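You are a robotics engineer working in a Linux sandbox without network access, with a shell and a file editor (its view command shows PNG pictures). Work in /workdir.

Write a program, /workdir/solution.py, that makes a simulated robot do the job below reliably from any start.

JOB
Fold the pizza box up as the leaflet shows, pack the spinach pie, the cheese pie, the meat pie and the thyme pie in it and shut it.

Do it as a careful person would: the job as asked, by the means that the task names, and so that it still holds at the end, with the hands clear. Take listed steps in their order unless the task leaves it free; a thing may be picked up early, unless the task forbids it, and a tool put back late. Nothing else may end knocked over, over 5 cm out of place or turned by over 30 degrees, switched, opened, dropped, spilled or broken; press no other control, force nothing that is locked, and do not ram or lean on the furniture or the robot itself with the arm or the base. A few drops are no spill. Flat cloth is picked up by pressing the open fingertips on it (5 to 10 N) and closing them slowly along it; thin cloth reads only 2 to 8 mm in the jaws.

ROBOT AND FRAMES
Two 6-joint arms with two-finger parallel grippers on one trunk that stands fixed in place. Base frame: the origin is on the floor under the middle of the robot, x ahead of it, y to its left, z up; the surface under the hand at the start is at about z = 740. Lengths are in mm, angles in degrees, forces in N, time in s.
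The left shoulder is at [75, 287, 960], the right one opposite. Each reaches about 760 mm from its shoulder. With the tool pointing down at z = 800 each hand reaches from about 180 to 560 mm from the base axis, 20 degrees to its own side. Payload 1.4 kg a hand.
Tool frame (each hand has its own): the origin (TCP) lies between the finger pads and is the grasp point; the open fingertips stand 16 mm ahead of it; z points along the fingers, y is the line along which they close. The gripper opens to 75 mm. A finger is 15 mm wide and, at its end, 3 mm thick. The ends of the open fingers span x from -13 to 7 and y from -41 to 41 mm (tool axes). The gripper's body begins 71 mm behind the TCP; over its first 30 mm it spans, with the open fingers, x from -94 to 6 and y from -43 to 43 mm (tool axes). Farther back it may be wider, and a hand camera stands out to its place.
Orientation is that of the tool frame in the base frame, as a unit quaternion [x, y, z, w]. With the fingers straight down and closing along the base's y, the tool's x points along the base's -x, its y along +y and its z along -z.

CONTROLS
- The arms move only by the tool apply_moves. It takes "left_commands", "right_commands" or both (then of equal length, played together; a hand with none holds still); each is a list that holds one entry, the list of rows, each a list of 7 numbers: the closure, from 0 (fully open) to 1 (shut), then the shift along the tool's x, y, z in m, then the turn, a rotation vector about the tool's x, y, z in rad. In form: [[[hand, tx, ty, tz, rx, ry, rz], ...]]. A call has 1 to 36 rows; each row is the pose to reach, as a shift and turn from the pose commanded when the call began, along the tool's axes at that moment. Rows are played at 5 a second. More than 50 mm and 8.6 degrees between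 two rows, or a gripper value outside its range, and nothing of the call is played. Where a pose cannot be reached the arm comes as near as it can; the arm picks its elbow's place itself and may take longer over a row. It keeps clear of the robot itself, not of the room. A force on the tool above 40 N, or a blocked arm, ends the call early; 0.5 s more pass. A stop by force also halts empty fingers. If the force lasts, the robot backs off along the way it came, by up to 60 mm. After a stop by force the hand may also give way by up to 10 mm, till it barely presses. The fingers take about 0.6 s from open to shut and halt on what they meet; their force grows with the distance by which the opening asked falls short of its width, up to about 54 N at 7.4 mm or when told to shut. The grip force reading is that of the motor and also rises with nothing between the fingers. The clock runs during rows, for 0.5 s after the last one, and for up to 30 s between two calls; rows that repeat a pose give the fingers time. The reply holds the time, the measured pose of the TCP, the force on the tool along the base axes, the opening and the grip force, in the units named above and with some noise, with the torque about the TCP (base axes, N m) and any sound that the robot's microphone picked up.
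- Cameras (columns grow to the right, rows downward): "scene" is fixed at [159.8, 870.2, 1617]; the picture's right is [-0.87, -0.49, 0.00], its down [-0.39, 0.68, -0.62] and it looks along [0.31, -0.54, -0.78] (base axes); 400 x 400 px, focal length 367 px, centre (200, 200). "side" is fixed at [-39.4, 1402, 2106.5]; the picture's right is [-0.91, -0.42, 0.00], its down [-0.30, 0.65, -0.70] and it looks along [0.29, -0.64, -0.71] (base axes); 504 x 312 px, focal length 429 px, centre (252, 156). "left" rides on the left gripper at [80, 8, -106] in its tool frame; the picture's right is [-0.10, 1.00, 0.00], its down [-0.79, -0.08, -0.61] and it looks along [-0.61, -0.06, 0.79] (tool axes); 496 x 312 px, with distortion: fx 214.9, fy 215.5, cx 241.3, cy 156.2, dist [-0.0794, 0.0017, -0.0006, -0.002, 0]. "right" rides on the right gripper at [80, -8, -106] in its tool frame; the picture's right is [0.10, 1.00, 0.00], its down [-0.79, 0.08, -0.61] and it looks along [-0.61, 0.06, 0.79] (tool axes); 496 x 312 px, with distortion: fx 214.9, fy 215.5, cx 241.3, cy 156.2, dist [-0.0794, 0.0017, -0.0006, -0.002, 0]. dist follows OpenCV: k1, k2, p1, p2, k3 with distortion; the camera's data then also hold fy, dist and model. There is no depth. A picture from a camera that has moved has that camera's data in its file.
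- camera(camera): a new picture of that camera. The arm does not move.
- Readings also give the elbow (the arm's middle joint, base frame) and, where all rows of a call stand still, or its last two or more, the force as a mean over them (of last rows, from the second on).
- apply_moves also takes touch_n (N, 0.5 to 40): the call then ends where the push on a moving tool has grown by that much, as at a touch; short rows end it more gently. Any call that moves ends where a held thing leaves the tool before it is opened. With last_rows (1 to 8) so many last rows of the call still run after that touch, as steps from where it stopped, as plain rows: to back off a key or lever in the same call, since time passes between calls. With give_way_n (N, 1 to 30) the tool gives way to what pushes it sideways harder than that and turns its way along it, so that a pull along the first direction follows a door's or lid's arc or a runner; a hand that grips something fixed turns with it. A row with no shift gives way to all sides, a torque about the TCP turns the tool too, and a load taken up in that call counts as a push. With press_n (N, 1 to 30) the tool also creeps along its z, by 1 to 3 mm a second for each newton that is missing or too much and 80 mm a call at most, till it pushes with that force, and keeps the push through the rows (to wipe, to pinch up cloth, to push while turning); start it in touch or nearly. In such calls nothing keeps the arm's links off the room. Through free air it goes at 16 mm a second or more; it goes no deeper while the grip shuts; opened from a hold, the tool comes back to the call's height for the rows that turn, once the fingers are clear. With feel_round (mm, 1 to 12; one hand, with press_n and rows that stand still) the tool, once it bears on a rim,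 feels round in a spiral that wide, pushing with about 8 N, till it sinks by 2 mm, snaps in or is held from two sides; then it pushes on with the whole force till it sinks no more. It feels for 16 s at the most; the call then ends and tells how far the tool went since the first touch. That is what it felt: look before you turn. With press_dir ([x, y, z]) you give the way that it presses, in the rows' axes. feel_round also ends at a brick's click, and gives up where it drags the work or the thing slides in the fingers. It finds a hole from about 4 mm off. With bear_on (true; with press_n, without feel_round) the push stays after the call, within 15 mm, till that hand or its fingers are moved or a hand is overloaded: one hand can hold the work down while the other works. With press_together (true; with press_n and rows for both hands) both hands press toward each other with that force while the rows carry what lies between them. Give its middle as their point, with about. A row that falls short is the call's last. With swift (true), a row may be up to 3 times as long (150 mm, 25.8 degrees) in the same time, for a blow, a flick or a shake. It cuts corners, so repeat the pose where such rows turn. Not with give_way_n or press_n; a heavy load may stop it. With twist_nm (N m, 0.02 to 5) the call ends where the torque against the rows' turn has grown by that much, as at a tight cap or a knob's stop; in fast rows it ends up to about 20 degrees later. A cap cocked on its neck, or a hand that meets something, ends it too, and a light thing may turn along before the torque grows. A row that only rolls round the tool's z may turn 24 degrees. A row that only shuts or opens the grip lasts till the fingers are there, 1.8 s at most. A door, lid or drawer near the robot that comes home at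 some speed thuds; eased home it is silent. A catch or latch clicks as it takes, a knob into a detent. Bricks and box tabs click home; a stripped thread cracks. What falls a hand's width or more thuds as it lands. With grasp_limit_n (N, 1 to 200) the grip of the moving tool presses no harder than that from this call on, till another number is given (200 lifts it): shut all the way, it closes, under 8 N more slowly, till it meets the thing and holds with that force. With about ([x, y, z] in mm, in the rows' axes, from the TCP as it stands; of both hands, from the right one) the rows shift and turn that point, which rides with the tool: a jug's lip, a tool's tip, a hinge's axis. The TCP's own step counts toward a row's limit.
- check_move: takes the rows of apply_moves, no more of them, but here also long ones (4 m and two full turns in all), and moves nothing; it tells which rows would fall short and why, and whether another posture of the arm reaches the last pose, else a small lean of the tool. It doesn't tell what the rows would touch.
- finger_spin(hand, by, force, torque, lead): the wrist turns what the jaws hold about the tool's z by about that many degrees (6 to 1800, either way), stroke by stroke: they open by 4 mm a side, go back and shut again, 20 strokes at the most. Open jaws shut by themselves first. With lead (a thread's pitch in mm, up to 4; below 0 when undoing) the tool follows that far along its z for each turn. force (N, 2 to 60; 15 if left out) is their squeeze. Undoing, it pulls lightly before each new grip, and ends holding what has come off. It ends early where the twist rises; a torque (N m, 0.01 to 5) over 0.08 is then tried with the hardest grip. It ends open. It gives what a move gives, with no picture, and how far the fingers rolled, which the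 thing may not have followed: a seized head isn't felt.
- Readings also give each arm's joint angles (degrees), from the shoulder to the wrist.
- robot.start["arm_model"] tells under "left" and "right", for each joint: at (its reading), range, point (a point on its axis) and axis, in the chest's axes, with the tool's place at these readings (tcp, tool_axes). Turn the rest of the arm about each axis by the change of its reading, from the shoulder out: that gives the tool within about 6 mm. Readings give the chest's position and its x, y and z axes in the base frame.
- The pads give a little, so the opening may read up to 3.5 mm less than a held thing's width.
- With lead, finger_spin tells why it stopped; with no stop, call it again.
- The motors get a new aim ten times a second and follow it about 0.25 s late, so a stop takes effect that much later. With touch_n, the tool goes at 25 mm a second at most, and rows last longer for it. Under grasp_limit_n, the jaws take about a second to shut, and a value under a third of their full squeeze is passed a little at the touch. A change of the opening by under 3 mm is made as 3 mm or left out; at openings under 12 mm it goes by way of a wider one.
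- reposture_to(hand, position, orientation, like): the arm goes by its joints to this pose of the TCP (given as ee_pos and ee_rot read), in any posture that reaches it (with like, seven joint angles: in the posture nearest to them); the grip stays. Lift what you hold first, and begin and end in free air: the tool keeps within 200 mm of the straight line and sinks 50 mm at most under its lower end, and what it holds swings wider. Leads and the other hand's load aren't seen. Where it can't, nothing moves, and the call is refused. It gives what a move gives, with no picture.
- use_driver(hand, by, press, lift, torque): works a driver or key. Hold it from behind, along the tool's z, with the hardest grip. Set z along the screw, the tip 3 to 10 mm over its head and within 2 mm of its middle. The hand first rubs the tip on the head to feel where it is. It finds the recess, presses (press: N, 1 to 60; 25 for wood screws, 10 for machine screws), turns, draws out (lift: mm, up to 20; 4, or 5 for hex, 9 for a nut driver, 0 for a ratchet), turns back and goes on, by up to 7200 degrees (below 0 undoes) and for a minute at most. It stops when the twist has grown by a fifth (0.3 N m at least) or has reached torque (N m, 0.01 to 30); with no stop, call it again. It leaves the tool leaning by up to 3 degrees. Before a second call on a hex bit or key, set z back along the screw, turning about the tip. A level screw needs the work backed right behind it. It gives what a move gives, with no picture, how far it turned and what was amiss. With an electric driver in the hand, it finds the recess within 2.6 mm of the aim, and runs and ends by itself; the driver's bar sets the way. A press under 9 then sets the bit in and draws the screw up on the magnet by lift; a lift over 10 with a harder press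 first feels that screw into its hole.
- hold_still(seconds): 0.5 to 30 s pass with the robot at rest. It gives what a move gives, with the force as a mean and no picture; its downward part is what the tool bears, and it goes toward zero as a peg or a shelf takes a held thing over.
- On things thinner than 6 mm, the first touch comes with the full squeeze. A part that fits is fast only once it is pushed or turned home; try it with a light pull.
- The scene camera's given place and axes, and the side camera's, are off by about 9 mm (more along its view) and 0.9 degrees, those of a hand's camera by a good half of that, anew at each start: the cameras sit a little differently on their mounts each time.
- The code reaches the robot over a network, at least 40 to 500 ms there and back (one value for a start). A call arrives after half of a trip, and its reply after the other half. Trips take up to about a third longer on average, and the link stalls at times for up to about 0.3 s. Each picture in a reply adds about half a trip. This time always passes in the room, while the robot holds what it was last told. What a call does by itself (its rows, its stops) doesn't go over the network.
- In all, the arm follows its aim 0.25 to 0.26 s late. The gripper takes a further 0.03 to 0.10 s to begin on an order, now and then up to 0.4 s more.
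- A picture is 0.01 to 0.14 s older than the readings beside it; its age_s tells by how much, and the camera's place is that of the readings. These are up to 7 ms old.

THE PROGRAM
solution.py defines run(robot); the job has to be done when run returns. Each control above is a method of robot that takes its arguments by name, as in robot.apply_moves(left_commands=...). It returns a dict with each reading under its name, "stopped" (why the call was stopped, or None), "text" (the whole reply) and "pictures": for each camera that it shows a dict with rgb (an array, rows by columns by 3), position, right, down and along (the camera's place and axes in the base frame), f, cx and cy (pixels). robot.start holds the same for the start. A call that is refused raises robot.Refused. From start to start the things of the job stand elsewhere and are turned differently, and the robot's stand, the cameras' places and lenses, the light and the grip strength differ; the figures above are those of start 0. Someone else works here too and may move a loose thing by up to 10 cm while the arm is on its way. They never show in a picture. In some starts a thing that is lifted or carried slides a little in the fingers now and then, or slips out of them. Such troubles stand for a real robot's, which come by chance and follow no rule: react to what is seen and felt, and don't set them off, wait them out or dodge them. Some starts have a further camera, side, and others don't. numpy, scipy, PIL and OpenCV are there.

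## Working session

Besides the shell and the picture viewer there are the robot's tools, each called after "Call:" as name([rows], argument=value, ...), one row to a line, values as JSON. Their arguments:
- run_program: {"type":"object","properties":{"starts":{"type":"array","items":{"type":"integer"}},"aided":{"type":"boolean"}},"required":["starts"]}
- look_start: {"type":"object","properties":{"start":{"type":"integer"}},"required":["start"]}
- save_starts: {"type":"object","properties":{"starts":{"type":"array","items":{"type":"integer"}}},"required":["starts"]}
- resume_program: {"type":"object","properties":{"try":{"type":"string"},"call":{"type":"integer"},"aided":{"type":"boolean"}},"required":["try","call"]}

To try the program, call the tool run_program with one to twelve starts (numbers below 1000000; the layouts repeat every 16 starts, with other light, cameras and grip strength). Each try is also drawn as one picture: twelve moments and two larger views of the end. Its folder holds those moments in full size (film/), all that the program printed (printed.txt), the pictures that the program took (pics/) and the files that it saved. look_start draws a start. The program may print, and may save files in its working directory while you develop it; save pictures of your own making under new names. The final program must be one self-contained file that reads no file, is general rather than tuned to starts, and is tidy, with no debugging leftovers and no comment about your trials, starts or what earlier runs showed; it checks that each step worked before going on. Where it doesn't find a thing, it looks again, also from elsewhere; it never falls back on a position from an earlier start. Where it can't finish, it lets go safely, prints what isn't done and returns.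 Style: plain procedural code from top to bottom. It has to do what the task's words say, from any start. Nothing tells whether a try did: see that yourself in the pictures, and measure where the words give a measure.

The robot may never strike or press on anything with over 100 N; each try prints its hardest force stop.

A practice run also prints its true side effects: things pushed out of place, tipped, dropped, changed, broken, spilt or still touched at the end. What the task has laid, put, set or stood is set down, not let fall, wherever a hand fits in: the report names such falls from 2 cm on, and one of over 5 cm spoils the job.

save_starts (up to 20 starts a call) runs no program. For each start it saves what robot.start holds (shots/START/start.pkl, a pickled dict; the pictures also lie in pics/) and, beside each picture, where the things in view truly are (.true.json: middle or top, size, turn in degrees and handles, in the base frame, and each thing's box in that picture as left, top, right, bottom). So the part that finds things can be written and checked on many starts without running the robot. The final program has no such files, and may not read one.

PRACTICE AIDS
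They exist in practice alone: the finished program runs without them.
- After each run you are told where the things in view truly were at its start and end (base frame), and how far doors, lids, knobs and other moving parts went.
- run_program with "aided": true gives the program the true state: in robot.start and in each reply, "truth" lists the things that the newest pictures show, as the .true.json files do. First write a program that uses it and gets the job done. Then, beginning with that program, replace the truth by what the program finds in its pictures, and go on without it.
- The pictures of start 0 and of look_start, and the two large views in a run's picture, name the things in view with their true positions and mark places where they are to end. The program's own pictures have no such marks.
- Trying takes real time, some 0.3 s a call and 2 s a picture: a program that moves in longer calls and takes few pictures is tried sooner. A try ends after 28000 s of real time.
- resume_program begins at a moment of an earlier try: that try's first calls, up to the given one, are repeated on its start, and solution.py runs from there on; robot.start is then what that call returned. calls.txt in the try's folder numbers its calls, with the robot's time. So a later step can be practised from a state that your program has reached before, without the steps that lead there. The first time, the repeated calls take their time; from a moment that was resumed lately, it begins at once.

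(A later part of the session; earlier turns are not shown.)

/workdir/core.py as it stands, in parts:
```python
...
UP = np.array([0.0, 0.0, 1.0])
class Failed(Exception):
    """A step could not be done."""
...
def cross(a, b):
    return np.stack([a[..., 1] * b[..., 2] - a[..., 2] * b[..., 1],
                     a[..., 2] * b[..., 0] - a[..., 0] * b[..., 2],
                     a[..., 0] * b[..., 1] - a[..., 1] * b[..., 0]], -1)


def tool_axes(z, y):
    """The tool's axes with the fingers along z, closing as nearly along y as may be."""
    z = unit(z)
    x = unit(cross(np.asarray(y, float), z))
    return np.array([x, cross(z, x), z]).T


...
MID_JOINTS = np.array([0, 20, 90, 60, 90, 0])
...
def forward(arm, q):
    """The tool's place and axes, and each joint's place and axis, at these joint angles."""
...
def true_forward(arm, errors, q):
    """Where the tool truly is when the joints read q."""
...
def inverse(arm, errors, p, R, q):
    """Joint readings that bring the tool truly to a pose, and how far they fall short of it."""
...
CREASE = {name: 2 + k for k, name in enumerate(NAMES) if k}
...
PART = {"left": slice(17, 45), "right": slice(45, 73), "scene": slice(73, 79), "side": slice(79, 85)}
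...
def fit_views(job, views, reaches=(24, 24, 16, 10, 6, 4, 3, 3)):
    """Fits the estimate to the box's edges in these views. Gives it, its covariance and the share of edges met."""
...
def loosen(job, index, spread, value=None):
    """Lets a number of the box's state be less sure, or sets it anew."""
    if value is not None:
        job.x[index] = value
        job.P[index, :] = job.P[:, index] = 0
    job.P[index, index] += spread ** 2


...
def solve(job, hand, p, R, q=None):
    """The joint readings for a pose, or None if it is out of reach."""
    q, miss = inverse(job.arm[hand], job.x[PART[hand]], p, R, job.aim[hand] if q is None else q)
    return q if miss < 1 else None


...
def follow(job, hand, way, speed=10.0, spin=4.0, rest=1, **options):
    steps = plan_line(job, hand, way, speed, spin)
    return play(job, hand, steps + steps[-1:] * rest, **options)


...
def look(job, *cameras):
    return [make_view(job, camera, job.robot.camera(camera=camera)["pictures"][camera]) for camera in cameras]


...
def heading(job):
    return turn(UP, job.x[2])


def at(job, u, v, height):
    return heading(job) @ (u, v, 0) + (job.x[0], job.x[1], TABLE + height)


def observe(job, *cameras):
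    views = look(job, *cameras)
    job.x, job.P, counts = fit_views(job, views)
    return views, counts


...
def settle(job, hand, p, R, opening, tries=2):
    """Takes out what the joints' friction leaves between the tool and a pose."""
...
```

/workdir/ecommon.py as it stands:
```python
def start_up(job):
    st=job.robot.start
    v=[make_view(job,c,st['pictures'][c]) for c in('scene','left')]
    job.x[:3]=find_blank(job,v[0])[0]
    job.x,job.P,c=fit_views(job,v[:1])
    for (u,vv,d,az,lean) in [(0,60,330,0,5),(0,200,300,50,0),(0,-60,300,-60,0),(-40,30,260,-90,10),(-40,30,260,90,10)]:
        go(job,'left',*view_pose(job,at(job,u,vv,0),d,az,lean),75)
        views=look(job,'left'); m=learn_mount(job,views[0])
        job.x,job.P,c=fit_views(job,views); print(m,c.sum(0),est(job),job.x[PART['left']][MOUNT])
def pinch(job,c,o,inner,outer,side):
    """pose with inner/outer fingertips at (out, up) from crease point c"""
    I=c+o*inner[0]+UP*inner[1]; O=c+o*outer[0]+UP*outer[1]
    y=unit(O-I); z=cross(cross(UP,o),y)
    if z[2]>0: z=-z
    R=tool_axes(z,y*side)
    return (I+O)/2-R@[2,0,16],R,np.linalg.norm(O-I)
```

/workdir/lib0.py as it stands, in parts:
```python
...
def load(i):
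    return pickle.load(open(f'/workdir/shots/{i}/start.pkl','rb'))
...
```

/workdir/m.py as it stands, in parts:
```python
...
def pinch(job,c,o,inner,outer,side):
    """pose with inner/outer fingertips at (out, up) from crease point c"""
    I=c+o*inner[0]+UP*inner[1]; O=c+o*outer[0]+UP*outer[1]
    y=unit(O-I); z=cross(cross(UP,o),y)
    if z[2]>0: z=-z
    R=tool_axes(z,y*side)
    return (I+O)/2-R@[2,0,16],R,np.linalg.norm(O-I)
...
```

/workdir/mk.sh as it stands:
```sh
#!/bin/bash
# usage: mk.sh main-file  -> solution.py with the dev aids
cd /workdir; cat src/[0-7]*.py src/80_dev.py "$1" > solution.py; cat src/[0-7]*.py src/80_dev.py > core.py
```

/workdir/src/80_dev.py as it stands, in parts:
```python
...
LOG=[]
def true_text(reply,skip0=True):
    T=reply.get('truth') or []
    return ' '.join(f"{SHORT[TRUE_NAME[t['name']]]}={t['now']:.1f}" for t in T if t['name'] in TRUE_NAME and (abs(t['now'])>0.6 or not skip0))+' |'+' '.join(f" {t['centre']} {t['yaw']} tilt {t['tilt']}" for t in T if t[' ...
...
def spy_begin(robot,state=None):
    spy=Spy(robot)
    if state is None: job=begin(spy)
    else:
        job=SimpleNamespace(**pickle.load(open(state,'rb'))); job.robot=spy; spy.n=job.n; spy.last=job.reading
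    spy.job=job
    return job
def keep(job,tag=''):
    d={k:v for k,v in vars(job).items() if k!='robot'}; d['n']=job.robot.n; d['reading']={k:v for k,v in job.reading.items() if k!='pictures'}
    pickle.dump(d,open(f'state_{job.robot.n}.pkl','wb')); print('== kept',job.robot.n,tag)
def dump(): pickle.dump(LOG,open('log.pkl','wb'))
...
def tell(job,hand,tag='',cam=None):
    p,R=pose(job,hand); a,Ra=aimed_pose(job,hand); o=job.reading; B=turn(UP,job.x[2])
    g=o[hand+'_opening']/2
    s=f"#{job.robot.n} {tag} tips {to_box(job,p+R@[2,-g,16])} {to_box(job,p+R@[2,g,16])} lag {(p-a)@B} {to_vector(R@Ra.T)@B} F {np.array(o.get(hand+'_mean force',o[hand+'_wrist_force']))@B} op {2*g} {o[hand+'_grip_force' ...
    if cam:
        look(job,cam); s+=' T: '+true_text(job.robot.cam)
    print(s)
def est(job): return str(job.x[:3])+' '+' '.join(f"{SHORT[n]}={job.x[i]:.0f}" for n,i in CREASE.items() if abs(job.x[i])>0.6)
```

```bash
cd /workdir; cat > e4.py <<'EOF'
def run(robot):
    job=spy_begin(robot,'/workdir/runs/006_start9/state_16.pkl'); h='left'
    try:
        B=heading(job); D=12; r=53.2
        R=tool_axes(-UP,B[:,1]); p=at(job,0,0,3+16)
        follow(job,h,[(p+UP*15,R,75),(p-UP*6,R,75)],speed=8,rest=1); tell(job,h,'press')
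        follow(job,h,[(p-UP*6-B[:,0]*38,R,75)],speed=5,rest=2); tell(job,h,'drag','scene')
        follow(job,h,[(p+UP*60-B[:,0]*38,R,75)],speed=10,rest=2)
        loosen(job,0,20); loosen(job,1,5); loosen(job,2,2); observe(job,'left','scene'); print(est(job))
        keep(job); B=heading(job)
        for top in (20,30,42,55):
            c=at(job,-96.5,0,0); o=-B[:,0]; a=14
            p,R,g=pinch(job,c,o,(-a,3),(73.9-a,-8),1)
            follow(job,h,[(p+UP*45,R,g)],rest=2); settle(job,h,p+UP*45,R,g); loosen(job,0,3); loosen(job,CREASE['near side'],10); observe(job,'left','scene'); print(est(job))
            c=at(job,-96.5,0,0); p,R,g=pinch(job,c,o,(-a,3),(73.9-a,-8),1)
            follow(job,h,[(p-UP*D,R,g)],speed=5,rest=1)
            follow(job,h,[(p-UP*D-o*2,R,g-16)],speed=2,rest=3,grasp_limit_n=8); tell(job,h,'squeeze')
            for stage in ((0,5,10),(15,20),(25,30),(36,42),(48,55)):
                if stage[-1]>top: break
                way=[]
                for phi in stage:
                    p,R,g=pinch(job,c,o,(-a,3),(r*np.cos(np.radians(phi-10)),r*np.sin(np.radians(phi-10))),1)
                    way.append((p-UP*(D+phi/5)-o*2,R,g-9))
                follow(job,h,way,speed=3,spin=2,rest=1)
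                if stage[-1]==top or top==20: tell(job,h,'arc%d'%phi,'scene')
            follow(job,h,[(p-UP*D,R,75),(p+UP*6,R,75),(p+UP*50,R,75)],speed=5,spin=2,rest=2); tell(job,h,'up','scene')
    finally: dump()
EOF
cat ecommon.py e4.py > m.py; ./mk.sh m.py
```

```text
(no output)
```

Call:
resume_program(try="runs/006_start9", call=16, aided=true)

```text
start 9: the program crashed; ended at 39 s after 6 calls; force stops 0; side effects: none; picture: runs/009_start9/film.png
truly, at the start (base frame, mm): pizza box middle [359.0, 180.0, 741.0], turned 1.0 degrees; spinach pie middle [542.0, -238.0, 754.0], turned 141.0 degrees; pizza box inside top [359.0, 182.0, 743.0], turned 1.0 degrees; cheese pie middle [427.0, -247.0, 753.0], turned -47.0 degrees; meat pie middle [489.0, -181.0, 753.0], turned 132.0 degrees; thyme pie middle [484.0, -300.0, 753.0], turned 145.0 degrees; pizza box left front ear middle [237.0, 51.0, 741.0], turned to -0.0 degrees (shut 90.0, open 0.0); pizza box front wall middle [360.0, 52.0, 741.0], turned to -0.0 degrees (shut 90.0, open 0.0); pizza box wall top middle [361.0, 22.0, 741.0], turned to -0.0 degrees (shut 90.0, open 0.0); pizza box inner wall middle [361.0, -7.0, 741.0], turned to 0.0 degrees (shut 90.0, open 0.0); pizza box left side middle [236.0, 179.0, 741.0], turned to 0.0 degrees (shut 90.0, open 0.0); pizza box right front ear middle [483.0, 54.0, 741.0], turned to -0.0 degrees (shut 90.0, open 0.0); red tin middle [410.0, -830.0, 760.0], turned -96.0 degrees; pizza box left back ear middle [235.0, 307.0, 741.0], turned to 0.0 degrees (shut 90.0, open 0.0); pizza box right side middle [482.0, 181.0, 741.0], turned to 0.0 degrees (shut 90.0, open 0.0); pizza box back wall middle [358.0, 308.0, 741.0], turned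 to -0.0 degrees (shut 90.0, open 0.0)
truly, at the end (base frame, mm): pizza box middle [352.0, 180.0, 741.0], turned 0.0 degrees; spinach pie middle [542.0, -238.0, 754.0], turned 141.0 degrees; pizza box inside top [352.0, 181.0, 743.0], turned 0.0 degrees; cheese pie middle [427.0, -247.0, 753.0], turned -47.0 degrees; meat pie middle [489.0, -181.0, 753.0], turned 132.0 degrees; thyme pie middle [484.0, -300.0, 753.0], turned 145.0 degrees; pizza box left side middle [229.0, 179.0, 742.0], turned to 0.0 degrees (shut 90.0, open 0.0); pizza box back wall middle [352.0, 308.0, 741.0], turned to 0.0 degrees (shut 90.0, open 0.0); pizza box front wall middle [353.0, 51.0, 742.0], turned to 0.0 degrees (shut 90.0, open 0.0); pizza box right side middle [475.0, 180.0, 742.0], turned to 0.0 degrees (shut 90.0, open 0.0); pizza box left back ear middle [229.0, 307.0, 742.0], turned to 0.0 degrees (shut 90.0, open 0.0); pizza box left front ear middle [230.0, 52.0, 742.0], turned to 0.0 degrees (shut 90.0, open 0.0); pizza box wall top middle [353.0, 21.0, 742.0], turned to -0.0 degrees (shut 90.0, open 0.0); pizza box inner wall middle [353.0, -8.0, 742.0], turned to -0.0 degrees (shut 90.0, open 0.0); pizza box right back ear middle [475.0, 307.0, 742.0], turned to 0.0 degrees (shut 90.0, open 0.0); pizza box right front ear middle [476.0, 52.0, 742.0], turned to 0.0 degrees (shut 90.0, open 0.0)
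truly, parts that move: pizza box left front ear turns from 90 (shut) to 0 (open) degrees: -0 at the start, -0 to -0 on the way, 0 at the end; pizza box front wall turns from 90 (shut) to 0 (open) degrees: -0 at the start, -0 to -0 on the way, 0 at the end; pizza box wall top turns from 90 (shut) to 0 (open) degrees: -0 at the start, -0 to -0 on the way, -0 at the end; pizza box inner wall turns from 90 (shut) to 0 (open) degrees: 0 at the start, 0 to 0 on the way, -0 at the end; pizza box left side turns from 90 (shut) to 0 (open) degrees: 0 at the start, 0 to 0 on the way, 0 at the end; pizza box right front ear turns from 90 (shut) to 0 (open) degrees: -0 at the start, -0 to -0 on the way, 0 at the end; pizza box left back ear turns from 90 (shut) to 0 (open) degrees: 0 at the start, 0 to 0 on the way, 0 at the end; pizza box right side turns from 90 (shut) to 0 (open) degrees: 0 at the start, 0 to 0 on the way, 0 at the end
#17 press tips [  0.3 -37.4   0.6] [-0.4 37.5  0.5] lag [1.9 0.1 3.6] [-0.1 -0.5  0.6] F [-0.5  0.1  3.1] op 74.9 0.1
#18 drag tips [-21.9 -40.1   1.6] [-21.6  34.9   1. ] lag [17.4 -2.5  4.3] [-0.5 -3.2 -0.2] F [ 2.3 -0.5  2.5] op 75.0 0.0 T:  | [352.0, 179.0, 741.0] 0.0 tilt 0
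[358.7 166.6   0.2] 
== kept 22 
Traceback (most recent call last):
  File "solution.py", line 699, in run
    follow(job,h,[(p+UP*45,R,g)],rest=2); settle(job,h,p+UP*45,R,g); loosen(job,0,3); loosen(job,CREASE['near side'],10); observe(job,'left','scene'); print(est(job))
    ~~~~~~^^^^^^^^^^^^^^^^^^^^^^^^^^^^^^
  File "solution.py", line 566, in follow
    steps = plan_line(job, hand, way, speed, spin)
  File "solution.py", line 559, in plan_line
    raise Failed("a pose is out of the %s arm's reach" % hand)
<run_path>.Failed: a pose is out of the left arm's reach
```

```bash
cd /workdir; cat >> src/80_dev.py <<'EOF'
MOVES=[]
_play=play
def play(job,hand,steps,**o):
    s=_play(job,hand,steps,**o)
    MOVES.append(dict(n=job.robot.n,hand=hand,aim=steps[-1][0].copy(),q=job.q[hand].copy(),stop=s,read={k:v for k,v in job.reading.items() if k not in('pictures','text','truth')}))
    return s
def dump(): pickle.dump(LOG,open('log.pkl','wb')); pickle.dump(MOVES,open('moves.pkl','wb'))
EOF
cat > e5.py <<'EOF'
def run(robot):
    job=spy_begin(robot,'/workdir/runs/006_start9/state_16.pkl'); h='left'
    def seen(tag):
        x,P=job.x.copy(),job.P.copy()
        loosen(job,0,10); loosen(job,1,10); loosen(job,2,2)
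        v=look(job,'left'); xx,PP,c=fit_views(job,v); job.x,job.P=x,P
        tell(job,h,tag); print('     seen box shift',xx[:3]-x[:3],c.sum(0),true_text(job.robot.cam))
    try:
        B=heading(job)
        R=tool_axes(-UP,B[:,1]); p=at(job,60,0,3+16)
        follow(job,h,[(p+UP*8,R,75)],speed=8,rest=2); seen('air')
        follow(job,h,[(p-UP*8,R,75)],speed=8,rest=2); seen('press')
        for d in ((-15,0),(-30,0),(-50,0),(-70,0),(-30,0),(0,0),(0,-30),(0,-60)):
            follow(job,h,[(p-UP*8+B@(*d,0),R,75)],speed=6,rest=2); seen('drag%s'%(d,))
        follow(job,h,[(p+UP*30+B@(*d,0),R,75)],speed=10,rest=2); seen('up')
    finally: dump()
EOF
cat ecommon.py e5.py > m.py; ./mk.sh m.py
```

```text
(no output)
```

Call:
resume_program(try="runs/006_start9", call=16, aided=true)

```text
start 9: the program ran to its end; ended at 56 s after 22 calls; force stops 0; side effects: none; picture: runs/010_start9/film.png
truly, at the start (base frame, mm): pizza box middle [359.0, 180.0, 741.0], turned 1.0 degrees; spinach pie middle [542.0, -238.0, 754.0], turned 141.0 degrees; pizza box inside top [359.0, 182.0, 743.0], turned 1.0 degrees; cheese pie middle [427.0, -247.0, 753.0], turned -47.0 degrees; meat pie middle [489.0, -181.0, 753.0], turned 132.0 degrees; thyme pie middle [484.0, -300.0, 753.0], turned 145.0 degrees; pizza box left front ear middle [237.0, 51.0, 741.0], turned to -0.0 degrees (shut 90.0, open 0.0); pizza box front wall middle [360.0, 52.0, 741.0], turned to -0.0 degrees (shut 90.0, open 0.0); pizza box wall top middle [361.0, 22.0, 741.0], turned to -0.0 degrees (shut 90.0, open 0.0); pizza box inner wall middle [361.0, -7.0, 741.0], turned to 0.0 degrees (shut 90.0, open 0.0); pizza box left side middle [236.0, 179.0, 741.0], turned to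 0.0 degrees (shut 90.0, open 0.0); pizza box right front ear middle [483.0, 54.0, 741.0], turned to -0.0 degrees (shut 90.0, open 0.0); red tin middle [410.0, -830.0, 760.0], turned -96.0 degrees; pizza box left back ear middle [235.0, 307.0, 741.0], turned to 0.0 degrees (shut 90.0, open 0.0); pizza box right side middle [482.0, 181.0, 741.0], turned to 0.0 degrees (shut 90.0, open 0.0); pizza box back wall middle [358.0, 308.0, 741.0], turned to -0.0 degrees (shut 90.0, open 0.0)
truly, at the end (base frame, mm): pizza box middle [354.0, 174.0, 742.0], turned 0.0 degrees; spinach pie middle [542.0, -238.0, 754.0], turned 141.0 degrees; pizza box inside top [354.0, 176.0, 743.0], turned 0.0 degrees; cheese pie middle [427.0, -247.0, 753.0], turned -47.0 degrees; meat pie middle [489.0, -181.0, 753.0], turned 132.0 degrees; thyme pie middle [484.0, -300.0, 753.0], turned 145.0 degrees; pizza box right side middle [477.0, 175.0, 742.0], turned to 0.0 degrees (shut 90.0, open 0.0); pizza box right front ear middle [478.0, 47.0, 742.0], turned to 0.0 degrees (shut 90.0, open 0.0); pizza box front wall middle [355.0, 46.0, 742.0], turned to 0.0 degrees (shut 90.0, open 0.0); pizza box wall top middle [355.0, 16.0, 742.0], turned to -0.0 degrees (shut 90.0, open 0.0); pizza box inner wall middle [355.0, -14.0, 742.0], turned to -0.0 degrees (shut 90.0, open 0.0); pizza box right back ear middle [476.0, 302.0, 742.0], turned to 0.1 degrees (shut 90.0, open 0.0); pizza box back wall middle [353.0, 302.0, 742.0], turned to -0.0 degrees (shut 90.0, open 0.0); pizza box left side middle [231.0, 173.0, 742.0], turned to 0.0 degrees (shut 90.0, open 0.0); pizza box left front ear middle [232.0, 46.0, 742.0], turned to -0.0 degrees (shut 90.0, open 0.0); pizza box left back ear middle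 [230.0, 301.0, 742.0], turned to 0.0 degrees (shut 90.0, open 0.0)
truly, parts that move: pizza box left front ear turns from 90 (shut) to 0 (open) degrees: -0 at the start, -0 to -0 on the way, -0 at the end; pizza box front wall turns from 90 (shut) to 0 (open) degrees: -0 at the start, -0 to -0 on the way, 0 at the end; pizza box wall top turns from 90 (shut) to 0 (open) degrees: -0 at the start, -0 to -0 on the way, -0 at the end; pizza box inner wall turns from 90 (shut) to 0 (open) degrees: 0 at the start, 0 to 0 on the way, -0 at the end; pizza box left side turns from 90 (shut) to 0 (open) degrees: 0 at the start, 0 to 0 on the way, 0 at the end; pizza box right front ear turns from 90 (shut) to 0 (open) degrees: -0 at the start, -0 to -0 on the way, 0 at the end; pizza box left back ear turns from 90 (shut) to 0 (open) degrees: 0 at the start, 0 to 0 on the way, 0 at the end; pizza box right side turns from 90 (shut) to 0 (open) degrees: 0 at the start, 0 to 0 on the way, 0 at the end
#18 air tips [ 59.7 -37.7  12.6] [59.3 37.3 12.6] lag [ 1.4 -0.2  1.6] [-0.  -0.3  0.2] F [-0.5  0.5 -0.1] op 75.0 0.1
     seen box shift [ 0.3 -2.8 -0.1] [81. 81.]  | [359.0, 180.0, 741.0] 1.0 tilt 0
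#20 press tips [ 59.5 -37.7  -0.4] [59.2 37.3 -0.4] lag [ 1.2 -0.2  4.6] [-0.  -0.4  0.3] F [-0.3  0.6  1.1] op 75.0 0.1
     seen box shift [ 0.3 -2.8 -0.1] [74. 75.]  | [359.0, 180.0, 741.0] 1.0 tilt 0
#22 drag(-15, 0) tips [ 55.6 -38.1   0.3] [55.5 36.9 -0.3] lag [12.  -0.5  5. ] [-0.4 -2.2  0.1] F [ 2.6 -0.7  1.7] op 75.0 0.1
     seen box shift [-1.5 -3.1 -0.1] [75. 75.]  | [359.0, 180.0, 741.0] 0.0 tilt 0
#24 drag(-30, 0) tips [ 43.9 -38.6   0.5] [44.  36.4 -0.1] lag [15.1 -1.   5.2] [-0.4 -3.2 -0.1] F [ 2.9 -0.5  1.8] op 75.0 0.1
     seen box shift [-4.9 -3.1 -0.2] [77. 77.]  | [356.0, 180.0, 741.0] 0.0 tilt 0
#26 drag(-50, 0) tips [ 26.9 -39.2   0.7] [27.1 35.8  0.2] lag [18.1 -1.6  5.5] [-0.4 -3.5 -0.1] F [ 3.2 -0.8  2.3] op 75.0 0.1
     seen box shift [-10.5  -3.3  -0.4] [78. 78.]  | [350.0, 180.0, 741.0] 0.0 tilt 0
#28 drag(-70, 0) tips [  8.3 -38.9   1.2] [ 8.6 36.1  0.6] lag [19.4 -1.3  6. ] [-0.5 -3.9 -0.2] F [ 3.1 -0.   2.7] op 75.0 0.0
     seen box shift [-18.5  -2.7  -0.7] [82. 82.]  | [343.0, 181.0, 741.0] 0.0 tilt 0
#30 drag(-30, 0) tips [ 15.7 -37.8   0.1] [16.4 37.2  0.2] lag [-11.3  -0.4   5.1] [ 0.1  2.1 -0.5] F [-1.9  0.5  2.2] op 75.0 0.0
     seen box shift [-13.6  -0.6  -0.5] [77. 77.]  | [344.0, 181.0, 741.0] 0.0 tilt 0
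#32 drag(0, 0) tips [ 49.2 -39.   -0.2] [49.4 36.  -0.5] lag [-8.2 -1.4  4.6] [-0.3  1.6 -0.1] F [-2.   0.5  1.7] op 75.0 0.0
     seen box shift [-4.4 -0.5  0.2] [74. 75.]  | [353.0, 180.0, 741.0] 1.0 tilt 0
#34 drag(0, -30) tips [ 55.8 -64.2  -0.1] [56.  10.8 -0.3] lag [-2.   3.3  4.8] [-0.1  0.4 -0.1] F [-1.5  1.8  1.3] op 75.0 0.1
     seen box shift [-5.1 -6.2 -0. ] [71. 72.]  | [354.0, 177.0, 741.0] 1.0 tilt 0
#36 drag(0, -60) tips [ 59.8 -93.1   0.2] [ 59.8 -18.2   0.1] lag [1.8 4.4 5.2] [-0.1 -0.2 -0. ] F [-0.9  1.6  1.7] op 74.9 0.2
     seen box shift [-7.5 -9.9  0. ] [70. 70.]  | [354.0, 174.0, 741.0] 0.0 tilt 0
#38 up tips [ 56.7 -95.5  28.6] [ 57.  -20.5  28.7] lag [-1.1  2.  -4.4] [ 0.1  0.3 -0.2] F [ 0.1  0.1 -0.6] op 75.0 0.1
     seen box shift [-5.8 -9.1 -0.2] [91. 92.]  | [354.0, 174.0, 742.0] 0.0 tilt 0
```

```bash
cd /workdir; cat > t.py <<'EOF'
from core import *
import lib0
M=pickle.load(open('runs/010_start9/moves.pkl','rb'))
job=SimpleNamespace(**pickle.load(open('runs/006_start9/state_16.pkl','rb')))
arm=job.arm['left']
np.set_printoptions(precision=2)
print(M[0]['read'].keys())
D=[];T=[]
for m in M:
    p,R,pts,ax=forward(arm,m['q']); r=m['read']
    F=np.array(r.get('left_mean force',r['left_wrist_force'])); Tq=np.array(r['left_wrist_torque'])
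    tau=(cross(ax,p-pts)@F)/1000+ax@Tq
    d=m['q']-m['aim']; D.append(np.radians(d));T.append(tau); print(m['q'].round(),d,tau)
D=np.array(D);T=np.array(T)
for j in range(6): print(j,np.polyfit(D[:,j],T[:,j],1))
EOF
python3 t.py
```

```text
dict_keys(['stopped', 'time', 'left_ee_pos', 'left_ee_rot', 'left_wrist_force', 'left_mean force', 'left_wrist_torque', 'left_opening', 'left_grip_force', 'left_joint angles', 'left_elbow', 'right_ee_pos', 'right_ee_rot', 'right_wrist_force', 'right_mean force', 'right_wrist_torque', 'right_opening', 'right_grip_force', 'right_joint angles', 'right_elbow', "left joints allow a turn about the tool's z of", 'chest position', 'chest axes'])
[17. 48. 85. 50. 92. 18.] [-0.02 -0.22 -0.06 -0.06  0.09  0.23] [-0.12  0.18  0.27  0.19  0.07 -0.02]
[17. 50. 86. 48. 92. 18.] [-0.01 -0.66 -0.01  0.29  0.09  0.24] [-0.22 -0.27  0.04  0.22  0.03 -0.  ]
[17. 47. 90. 44. 92. 18.] [-0.31 -0.45 -0.96 -0.89  0.29 -0.26] [-0.03 -1.15 -1.31 -0.58  0.05  0.  ]
[18. 45. 95. 41. 92. 19.] [-0.27 -0.73 -0.71 -1.8   0.6  -0.41] [-0.13 -1.16 -1.38 -0.59  0.13 -0.04]
[ 19.  42. 101.  38.  92.  20.] [-0.29 -0.53 -1.3  -1.65  0.8  -0.44] [-0.13 -1.42 -1.67 -0.71  0.08  0.02]
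[ 19.  38. 107.  35.  92.  21.] [-0.4  -0.81 -1.08 -2.01  0.91 -0.67] [-0.31 -1.42 -1.58 -0.59  0.29 -0.07]
[18. 44. 97. 45. 91. 19.] [ 0.39 -0.81  0.63  2.23 -0.57 -0.12] [ 0.1  -0.31  0.47  0.62 -0.11 -0.08]
[17. 50. 86. 49. 91. 18.] [ 0.24 -0.68  0.45  1.69 -0.73  0.15] [ 0.07 -0.17  0.53  0.62 -0.05 -0.03]
[20. 51. 83. 50. 91. 21.] [-0.4  -0.85  0.5   0.7  -0.27 -0.53] [-0.44 -0.05  0.56  0.58  0.16 -0.08]
[23. 54. 78. 52. 92. 25.] [-0.6  -0.82  0.25  0.36 -0.04 -0.62] [-0.4  -0.38  0.2   0.41  0.08 -0.1 ]
[24. 51. 76. 57. 91. 25.] [-0.18  0.34  0.49 -0.52 -0.05 -0.34] [-0.03  0.21  0.08 -0.07  0.05 -0.04]
0 [27.07 -0.07]
1 [37.9  -0.17]
2 [71.09 -0.14]
3 [20.79  0.06]
4 [8.33 0.06]
5 [ 3.06 -0.03]
```

```bash
cd /workdir; cat >> src/40_move.py <<'EOF'
STIFFNESS = np.array([80.0, 80.0, 80.0, 20.0, 10.0, 10.0])


def bearing(job, hand, p, R, force, point):
    """The pose to command so that the soft arm rests at (p, R) and pushes with this force at the point."""
    q = solve(job, hand, p, R)
    if q is None:
        raise Failed("a pose is out of the %s arm's reach" % hand)
    arm, errors = job.arm[hand], job.x[PART[hand]]
    points, axes = true_forward(arm, errors, q)[2:]
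    return true_forward(arm, errors, q + np.degrees(cross(axes, point - points) @ force / 1000 / STIFFNESS))[:2]


EOF
cat > e6.py <<'EOF'
def run(robot):
    job=spy_begin(robot,'/workdir/runs/006_start9/state_16.pkl'); h='left'
    try:
        B=heading(job); r=53.2
        R=tool_axes(-UP,B[:,1]); p=at(job,165,20,16)
        follow(job,h,[(p+UP*25,R,75),(p-UP*8,R,75)],speed=12,rest=1); tell(job,h,'press')
        follow(job,h,[(p-UP*8-B[:,0]*68,R,75)],speed=6,rest=2); tell(job,h,'drag','scene')
        follow(job,h,[(p+UP*20-B[:,0]*50,R,75),(p+UP*100-B[:,0]*150,R,75)],speed=20,rest=2)
        job.x[0]-=40; loosen(job,0,20); loosen(job,1,5); loosen(job,2,2); observe(job,'left','scene'); print(est(job))
        keep(job); B=heading(job)
        for top in (20,30,42,55):
            c=at(job,-96.5,0,0); o=-B[:,0]; a=14
            p,R,g=pinch(job,c,o,(-a,3),(73.9-a,-8),-1)
            follow(job,h,[(p+UP*45,R,g)],rest=2,spin=7); settle(job,h,p+UP*45,R,g); loosen(job,0,3); loosen(job,CREASE['near side'],10); observe(job,'left','scene'); print(est(job))
            c=at(job,-96.5,0,0); p,R,g=pinch(job,c,o,(-a,3),(73.9-a,-8),-1); I=c-o*a+UP*3
            follow(job,h,[(p,R,g),(*bearing(job,h,p,R,-15*UP,I),g)],speed=5,rest=1); tell(job,h,'press')
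            p,R,g=pinch(job,c,o,(-a,3),(r,-7),-1)
            follow(job,h,[(*bearing(job,h,p,R,-15*UP-2*o,I),g-9)],speed=2,rest=3,grasp_limit_n=8); tell(job,h,'squeeze')
            for stage in ((0,5,10),(15,20),(25,30),(36,42),(48,55)):
                if stage[-1]>top: break
                way=[]
                for phi in stage:
                    p,R,g=pinch(job,c,o,(-a,3),(r*np.cos(np.radians(phi-8)),r*np.sin(np.radians(phi-8))),-1)
                    way.append((*bearing(job,h,p,R,-15*UP-2*o,I),g-9))
                follow(job,h,way,speed=5,spin=2,rest=1)
                if stage[-1]==top or top==20: tell(job,h,'arc%d'%phi,'scene')
            follow(job,h,[(*way[-1][:2],75),(p+UP*6,R,75),(p+UP*50,R,75)],speed=8,spin=2,rest=2); tell(job,h,'up','scene')
    finally: dump()
EOF
cat > t.py <<'EOF'
from core import *
from ecommon import *
EOF
sed -n 1,3p runs/009_start9/calls.txt | cut -c1-200; cat > t.py <<'EOF'
exec(open('core.py').read()); exec(open('ecommon.py').read())
job=SimpleNamespace(**pickle.load(open('runs/006_start9/state_16.pkl','rb')))
job.x[0]-=45; B=heading(job);c=at(job,-96.5,0,0); o=-B[:,0]; a=14
for side in(1,-1):
  for z in(-8,10,30,45):
    p,R,g=pinch(job,c,o,(-a,3),(np.sqrt(53**2-z*z),z),side)
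    print(side,z,inverse(job.arm['left'],job.x[PART['left']],p,R,MID_JOINTS*1.0))
print(job.arm['left'].range)
EOF
cat ecommon.py e6.py > m.py; ./mk.sh m.py; python3 t.py
```

```text
1 2.5 s apply_moves
2 2.7 s camera
3 5.3 s apply_moves
1 -8 (array([ 33.3,   5.3, 166.7,   4. ,  96.7, 117. ]), np.float64(26.340567414712403))
1 10 (array([ 25.2,  11.5, 152.6,  25.4,  88.9, 116.5]), np.float64(0.0029069101637964182))
1 30 (array([ 18.9,  26.1, 133.7,  48.4,  83.4, 108.7]), np.float64(0.08202807739249772))
1 45 (array([ 15.2,  44.5, 112.8,  71.4,  80.4, 102.3]), np.float64(0.010360792554818766))
-1 -8 (array([ 54.2,  15.9, 150.9,  11.7,  98.9, -34.7]), np.float64(0.00145761195726733))
-1 10 (array([ 44.8,  19.7, 140. ,  28.7,  87. , -43.9]), np.float64(0.006242568090963606))
-1 30 (array([ 36.1,  31.5, 123.1,  50.4,  76.7, -55. ]), np.float64(0.0018028251174358409))
-1 45 (array([ 30.1,  48.7, 102.5,  74.2,  70.2, -66.2]), np.float64(0.003313959682643048))
[[-148.  173.]
 [ -88.  118.]
 [   2.  175.]
 [ -88.   88.]
 [   2.  178.]
 [-118.  118.]]
```

Call:
resume_program(try="runs/006_start9", call=16, aided=true)

```text
start 9: the program crashed; ended at 27 s after 0 calls; force stops 0; side effects: none; picture: runs/011_start9/film.png
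truly, at the start (base frame, mm): pizza box middle [359.0, 180.0, 741.0], turned 1.0 degrees; spinach pie middle [542.0, -238.0, 754.0], turned 141.0 degrees; pizza box inside top [359.0, 182.0, 743.0], turned 1.0 degrees; cheese pie middle [427.0, -247.0, 753.0], turned -47.0 degrees; meat pie middle [489.0, -181.0, 753.0], turned 132.0 degrees; thyme pie middle [484.0, -300.0, 753.0], turned 145.0 degrees; pizza box left front ear middle [237.0, 51.0, 741.0], turned to -0.0 degrees (shut 90.0, open 0.0); pizza box front wall middle [360.0, 52.0, 741.0], turned to -0.0 degrees (shut 90.0, open 0.0); pizza box wall top middle [361.0, 22.0, 741.0], turned to -0.0 degrees (shut 90.0, open 0.0); pizza box inner wall middle [361.0, -7.0, 741.0], turned to 0.0 degrees (shut 90.0, open 0.0); pizza box left side middle [236.0, 179.0, 741.0], turned to 0.0 degrees (shut 90.0, open 0.0); pizza box right front ear middle [483.0, 54.0, 741.0], turned to -0.0 degrees (shut 90.0, open 0.0); red tin middle [410.0, -830.0, 760.0], turned -96.0 degrees; pizza box left back ear middle [235.0, 307.0, 741.0], turned to 0.0 degrees (shut 90.0, open 0.0); pizza box right side middle [482.0, 181.0, 741.0], turned to 0.0 degrees (shut 90.0, open 0.0); pizza box back wall middle [358.0, 308.0, 741.0], turned to -0.0 degrees (shut 90.0, open 0.0)
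truly, at the end (base frame, mm): pizza box middle [359.0, 180.0, 741.0], turned 1.0 degrees; spinach pie middle [542.0, -238.0, 754.0], turned 141.0 degrees; pizza box inside top [359.0, 182.0, 743.0], turned 1.0 degrees; cheese pie middle [427.0, -247.0, 753.0], turned -47.0 degrees; meat pie middle [489.0, -181.0, 753.0], turned 132.0 degrees; thyme pie middle [484.0, -300.0, 753.0], turned 145.0 degrees; pizza box left side middle [236.0, 179.0, 742.0], turned to 0.0 degrees (shut 90.0, open 0.0); pizza box front wall middle [360.0, 52.0, 742.0], turned to 0.0 degrees (shut 90.0, open 0.0); pizza box back wall middle [358.0, 308.0, 742.0], turned to 0.0 degrees (shut 90.0, open 0.0); pizza box right side middle [482.0, 181.0, 741.0], turned to 0.0 degrees (shut 90.0, open 0.0); pizza box wall top middle [361.0, 22.0, 742.0], turned to -0.0 degrees (shut 90.0, open 0.0); pizza box left front ear middle [237.0, 51.0, 742.0], turned to 0.0 degrees (shut 90.0, open 0.0); pizza box left back ear middle [235.0, 307.0, 742.0], turned to 0.0 degrees (shut 90.0, open 0.0); pizza box inner wall middle [361.0, -7.0, 742.0], turned to -0.0 degrees (shut 90.0, open 0.0); pizza box right front ear middle [483.0, 54.0, 742.0], turned to -0.0 degrees (shut 90.0, open 0.0); pizza box right back ear middle [481.0, 309.0, 742.0], turned to 0.0 degrees (shut 90.0, open 0.0)
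truly, parts that move: pizza box left front ear turns from 90 (shut) to 0 (open) degrees: -0 at the start, -0 to -0 on the way, 0 at the end; pizza box front wall turns from 90 (shut) to 0 (open) degrees: -0 at the start, -0 to -0 on the way, 0 at the end; pizza box wall top turns from 90 (shut) to 0 (open) degrees: -0 at the start, -0 to -0 on the way, -0 at the end; pizza box inner wall turns from 90 (shut) to 0 (open) degrees: 0 at the start, 0 to 0 on the way, -0 at the end; pizza box left side turns from 90 (shut) to 0 (open) degrees: 0 at the start, 0 to 0 on the way, 0 at the end; pizza box right front ear turns from 90 (shut) to 0 (open) degrees: -0 at the start, -0 to -0 on the way, -0 at the end; pizza box left back ear turns from 90 (shut) to 0 (open) degrees: 0 at the start, 0 to 0 on the way, 0 at the end; pizza box right side turns from 90 (shut) to 0 (open) degrees: 0 at the start, 0 to 0 on the way, 0 at the end
Traceback (most recent call last):
  File "solution.py", line 711, in run
    follow(job,h,[(p+UP*25,R,75),(p-UP*8,R,75)],speed=12,rest=1); tell(job,h,'press')
    ~~~~~~^^^^^^^^^^^^^^^^^^^^^^^^^^^^^^^^^^^^^^^^^^^^^^^^^^^^^^
  File "solution.py", line 566, in follow
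    steps = plan_line(job, hand, way, speed, spin)
  File "solution.py", line 559, in plan_line
    raise Failed("a pose is out of the %s arm's reach" % hand)
<run_path>.Failed: a pose is out of the left arm's reach
```

```bash
cd /workdir; cat > dry.py <<'EOF'
"""kinematic dry run of solution.py: checks reach and row sizes"""
import sys,types,numpy as np,io,contextlib
G={}; exec(compile(open('solution.py').read(),'solution.py','exec'),G)
rows=[0]
def play(job,hand,steps,**o):
    p0,R0=G['forward'](job.arm[hand],job.aim[hand])[:2]
    for q,g in steps:
        p,R=G['forward'](job.arm[hand],q)[:2]
        assert np.linalg.norm(p-p0)<50 and np.linalg.norm(G['to_vector'](R@R0.T))<8.6,'row too long'
        p0,R0=p,R
    rows[0]+=len(steps)+3
    job.q[hand]=q.copy(); job.aim[hand]=q.copy(); job.grip[hand]=g; job.reading[hand+'_opening']=g; job.told[hand]=(p,R)
G['play']=play
for n in('look',): G[n]=lambda *a,**k:[]
G['observe']=lambda *a,**k:([],np.zeros((15,2)))
for n in('tell','keep','dump'): G[n]=lambda *a,**k:None
import pickle
class R: 
    start=pickle.load(open('shots/%s/start.pkl'%(sys.argv[1] if len(sys.argv)>1 else 9),'rb')); Refused=Exception
with contextlib.redirect_stdout(io.StringIO()): G['run'](R)
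print('dry ok, seconds',rows[0]/5)
EOF
sed -i 's/R=tool_axes(-UP,B\[:,1\]); p=at(job,165,20,16)/R=tool_axes(-UP+0.2*B[:,0],B[:,1]); p=at(job,160,40,16)/' e6.py; cat ecommon.py e6.py > m.py; ./mk.sh m.py; python3 dry.py
```

```text
dry ok, seconds 85.6
```

Call:
resume_program(try="runs/006_start9", call=16, aided=true)

```text
start 9: the program ran to its end; ended at 102 s after 61 calls; force stops 2, the hardest at 44 N; side effects: none; picture: runs/012_start9/film.png
truly, at the start (base frame, mm): pizza box middle [359.0, 180.0, 741.0], turned 1.0 degrees; spinach pie middle [542.0, -238.0, 754.0], turned 141.0 degrees; pizza box inside top [359.0, 182.0, 743.0], turned 1.0 degrees; cheese pie middle [427.0, -247.0, 753.0], turned -47.0 degrees; meat pie middle [489.0, -181.0, 753.0], turned 132.0 degrees; thyme pie middle [484.0, -300.0, 753.0], turned 145.0 degrees; pizza box left front ear middle [237.0, 51.0, 741.0], turned to -0.0 degrees (shut 90.0, open 0.0); pizza box front wall middle [360.0, 52.0, 741.0], turned to -0.0 degrees (shut 90.0, open 0.0); pizza box wall top middle [361.0, 22.0, 741.0], turned to -0.0 degrees (shut 90.0, open 0.0); pizza box inner wall middle [361.0, -7.0, 741.0], turned to 0.0 degrees (shut 90.0, open 0.0); pizza box left side middle [236.0, 179.0, 741.0], turned to 0.0 degrees (shut 90.0, open 0.0); pizza box right front ear middle [483.0, 54.0, 741.0], turned to -0.0 degrees (shut 90.0, open 0.0); red tin middle [410.0, -830.0, 760.0], turned -96.0 degrees; pizza box left back ear middle [235.0, 307.0, 741.0], turned to 0.0 degrees (shut 90.0, open 0.0); pizza box right side middle [482.0, 181.0, 741.0], turned to 0.0 degrees (shut 90.0, open 0.0); pizza box back wall middle [358.0, 308.0, 741.0], turned to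 -0.0 degrees (shut 90.0, open 0.0)
truly, at the end (base frame, mm): pizza box middle [310.0, 181.0, 741.0], turned 1.0 degrees; spinach pie middle [542.0, -238.0, 754.0], turned 141.0 degrees; pizza box inside top [310.0, 183.0, 743.0], turned 1.0 degrees; cheese pie middle [427.0, -247.0, 753.0], turned -47.0 degrees; meat pie middle [489.0, -181.0, 753.0], turned 132.0 degrees; thyme pie middle [484.0, -300.0, 753.0], turned 145.0 degrees; pizza box left side middle [187.0, 179.0, 742.0], turned to 0.1 degrees (shut 90.0, open 0.0); pizza box left front ear middle [189.0, 52.0, 742.0], turned to 0.0 degrees (shut 90.0, open 0.0); pizza box left back ear middle [186.0, 307.0, 742.0], turned to 0.0 degrees (shut 90.0, open 0.0); pizza box front wall middle [312.0, 53.0, 742.0], turned to 0.0 degrees (shut 90.0, open 0.0); pizza box back wall middle [309.0, 309.0, 741.0], turned to 0.0 degrees (shut 90.0, open 0.0); pizza box wall top middle [313.0, 23.0, 742.0], turned to 0.0 degrees (shut 90.0, open 0.0); pizza box inner wall middle [313.0, -7.0, 742.0], turned to 0.0 degrees (shut 90.0, open 0.0); pizza box right side middle [434.0, 183.0, 741.0], turned to -0.0 degrees (shut 90.0, open 0.0); pizza box right front ear middle [435.0, 55.0, 742.0], turned to 0.0 degrees (shut 90.0, open 0.0); pizza box left lid wing middle [194.0, 434.0, 742.0], turned to 0.0 degrees (shut 90.0, open 0.0)
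truly, parts that move: pizza box left front ear turns from 90 (shut) to 0 (open) degrees: -0 at the start, -0 to -0 on the way, 0 at the end; pizza box front wall turns from 90 (shut) to 0 (open) degrees: -0 at the start, -0 to -0 on the way, 0 at the end; pizza box wall top turns from 90 (shut) to 0 (open) degrees: -0 at the start, -0 to -0 on the way, 0 at the end; pizza box inner wall turns from 90 (shut) to 0 (open) degrees: 0 at the start, 0 to 0 on the way, 0 at the end; pizza box left side turns from 90 (shut) to 0 (open) degrees: 0 at the start, 0 to 0.1 on the way, 0.1 at the end; pizza box right front ear turns from 90 (shut) to 0 (open) degrees: -0 at the start, -0 to -0 on the way, 0 at the end; pizza box left back ear turns from 90 (shut) to 0 (open) degrees: 0 at the start, 0 to 0 on the way, 0 at the end; pizza box right side turns from 90 (shut) to 0 (open) degrees: 0 at the start, 0 to 0 on the way, -0 at the end
 11.4  43.6] lag [0. 0. 0.] [0. 0. 0.] F [-0.7  0.1  0.9] op 57.5 0.0 T:  | [310.0, 181.0, 742.0] 1.0 tilt 0
#34 up tips [-118.1   -4.3   34.7] [-59.4   9.1  40.1] lag [0. 0. 0.] [0. 0. 0.] F [ 0.7 -0.2  0.8] op 60.4 0.0 T:  | [310.0, 181.0, 742.0] 1.0 tilt 0
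   #38 stopped in row 6 (left hand): the force on the tool passed its limit at 44 N (the readings are from after the stop) (hand on the robot's body); the commanded pose is now the measured one []
[316.5 169.2   0.7] ns=-8
#41 press tips [-97.8  -5.3  46.5] [-28.8  -4.2  74.6] lag [0. 0. 0.] [ 0. -0.  0.] F [2.2 0.6 1.5] op 74.5 0.0
#42 squeeze tips [-97.8  -5.4  46.5] [-28.8  -4.3  74.6] lag [0. 0. 0.] [ 0. -0. -0.] F [3.7 1.9 0.2] op 74.5 0.0
#45 arc30 tips [-102.1   -4.9   43.4] [-45.9  -4.2  61. ] lag [0. 0. 0.] [ 0. -0. -0.] F [0.2 0.9 1.8] op 58.9 0.0 T:  | [310.0, 181.0, 742.0] 1.0 tilt 0
#47 up tips [-102.5   -5.2   43. ] [-46.2  -4.8  60.2] lag [0. 0. 0.] [ 0.  0. -0.] F [-0.  -0.1  1.6] op 58.9 0.0 T:  | [310.0, 181.0, 742.0] 1.0 tilt 0
   #51 stopped in row 6 (left hand): the force on the tool passed its limit at 44 N (the readings are from after the stop) (hand on the robot's body); the commanded pose is now the measured one []
[316.8 169.2   0.7] ns=-8
#54 press tips [-98.2  -4.2  46.4] [-29.3  -3.6  73.8] lag [0. 0. 0.] [ 0. -0. -0.] F [ 2.6  0.3 -0.1] op 74.1 0.1
#55 squeeze tips [-98.1  -4.3  46.5] [-29.3  -3.6  73.8] lag [0. 0. 0.] [-0. -0.  0.] F [1.9 1.  0.1] op 74.1 0.0
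#59 arc42 tips [-127.9   -0.2   23.5] [-76.6  -2.    1.9] lag [-3.3  3.3 12.8] [1.4 0.7 0.2] F [ 0.9 -1.2 12.6] op 55.7 0.0 T:  | [310.0, 181.0, 741.0] 1.0 tilt 0
   #61 stopped in row 7 (left hand): the arm was blocked (hand on something outside); the commanded pose is now the measured one []
#61 up tips [-146.2    0.2   34.8] [-78.2  -1.4   3.1] lag [0. 0. 0.] [ 0.  0. -0.] F [-0.7 -0.5  0. ] op 75.0 0.1 T:  | [310.0, 181.0, 741.0] 1.0 tilt 0
[317.6 169.2   0.7] 
#68 press tips [-149.7   -1.    34.3] [-79.3  -2.6   8.5] lag [0. 0. 0.] [0. 0. 0.] F [-0.1  0.  -0.3] op 75.0 0.0
#69 squeeze tips [-149.7   -1.    34.3] [-79.3  -2.6   8.5] lag [0. 0. 0.] [0. 0. 0.] F [ 0.3 -0.3 -0.3] op 75.0 0.1
#74 arc55 tips [-129.    -1.1   31.9] [-85.1  -2.3   1. ] lag [-19.2   3.5  19.2] [1.9 4.4 1.9] F [-1.7 -1.8  8.2] op 53.7 0.0 T:  | [310.0, 181.0, 741.0] 1.0 tilt 0
#76 up tips [-139.4    0.7   91. ] [-78.2   0.8  47.7] lag [-1.2  0.8 -1.6] [-0.3 -0.2  0.3] F [ 0.2 -0.1 -0.4] op 75.0 0.0 T:  | [310.0, 181.0, 741.0] 1.0 tilt 0
```

```bash
cd /workdir; head -22 runs/012_start9/printed.txt | cut -c1-260; ls runs/012_start9/film
```

```text
#17 press tips [163.    1.5  -3.6] [162.5  76.5  -3.4] lag [ 1.4 -1.   4.6] [ 0.1 -0.5  0.4] F [-0.1 -0.7  3. ] op 75.0 0.1
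#18 drag tips [108.3   2.8  -2.2] [108.   77.8  -2.5] lag [14.3  0.3  5.6] [-0.3 -2.7  0.2] F [ 2.3 -0.3  1.5] op 75.0 0.0 T:  | [314.0, 180.0, 742.0] 1.0 tilt 0
[318.2 168.6   0.8] 
== kept 22 
[317.3 169.3   0.7] ns=-8
#28 press tips [-113.9   -6.7   47.2] [-43.8  17.2  58.4] lag [0. 0. 0.] [0. 0. 0.] F [ 1.3 -0.3 -0.1] op 74.9 0.1
#29 squeeze tips [-113.9   -6.7   47.2] [-43.8  17.2  58.4] lag [0. 0. 0.] [0. 0. 0.] F [ 1.8 -0.7  0.1] op 74.9 0.1
#30 arc10 tips [-110.6   -2.5   47.3] [-53.9  16.5  56. ] lag [0. 0. 0.] [0. 0. 0.] F [-0.2  0.1  0. ] op 60.5 0.1 T:  | [310.0, 181.0, 742.0] 1.0 tilt 0
#32 arc20 tips [-117.1   -2.8   38. ] [-61.6  11.4  43.6] lag [0. 0. 0.] [0. 0. 0.] F [-0.7  0.1  0.9] op 57.5 0.0 T:  | [310.0, 181.0, 742.0] 1.0 tilt 0
#34 up tips [-118.1   -4.3   34.7] [-59.4   9.1  40.1] lag [0. 0. 0.] [0. 0. 0.] F [ 0.7 -0.2  0.8] op 60.4 0.0 T:  | [310.0, 181.0, 742.0] 1.0 tilt 0
   #38 stopped in row 6 (left hand): the force on the tool passed its limit at 44 N (the readings are from after the stop) (hand on the robot's body); the commanded pose is now the measured one []
[316.5 169.2   0.7] ns=-8
#41 press tips [-97.8  -5.3  46.5] [-28.8  -4.2  74.6] lag [0. 0. 0.] [ 0. -0.  0.] F [2.2 0.6 1.5] op 74.5 0.0
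#42 squeeze tips [-97.8  -5.4  46.5] [-28.8  -4.3  74.6] lag [0. 0. 0.] [ 0. -0. -0.] F [3.7 1.9 0.2] op 74.5 0.0
#45 arc30 tips [-102.1   -4.9   43.4] [-45.9  -4.2  61. ] lag [0. 0. 0.] [ 0. -0. -0.] F [0.2 0.9 1.8] op 58.9 0.0 T:  | [310.0, 181.0, 742.0] 1.0 tilt 0
#47 up tips [-102.5   -5.2   43. ] [-46.2  -4.8  60.2] lag [0. 0. 0.] [ 0.  0. -0.] F [-0.  -0.1  1.6] op 58.9 0.0 T:  | [310.0, 181.0, 742.0] 1.0 tilt 0
   #51 stopped in row 6 (left hand): the force on the tool passed its limit at 44 N (the readings are from after the stop) (hand on the robot's body); the commanded pose is now the measured one []
[316.8 169.2   0.7] ns=-8
#54 press tips [-98.2  -4.2  46.4] [-29.3  -3.6  73.8] lag [0. 0. 0.] [ 0. -0. -0.] F [ 2.6  0.3 -0.1] op 74.1 0.1
#55 squeeze tips [-98.1  -4.3  46.5] [-29.3  -3.6  73.8] lag [0. 0. 0.] [-0. -0.  0.] F [1.9 1.  0.1] op 74.1 0.0
#59 arc42 tips [-127.9   -0.2   23.5] [-76.6  -2.    1.9] lag [-3.3  3.3 12.8] [1.4 0.7 0.2] F [ 0.9 -1.2 12.6] op 55.7 0.0 T:  | [310.0, 181.0, 741.0] 1.0 tilt 0
   #61 stopped in row 7 (left hand): the arm was blocked (hand on something outside); the commanded pose is now the measured one []
00_25s.png
01_36s.png
02_45s.png
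03_50s.png
04_53s.png
05_59s.png
06_66s.png
07_71s.png
08_83s.png
09_88s.png
10_98s.png
11_102s.png
```

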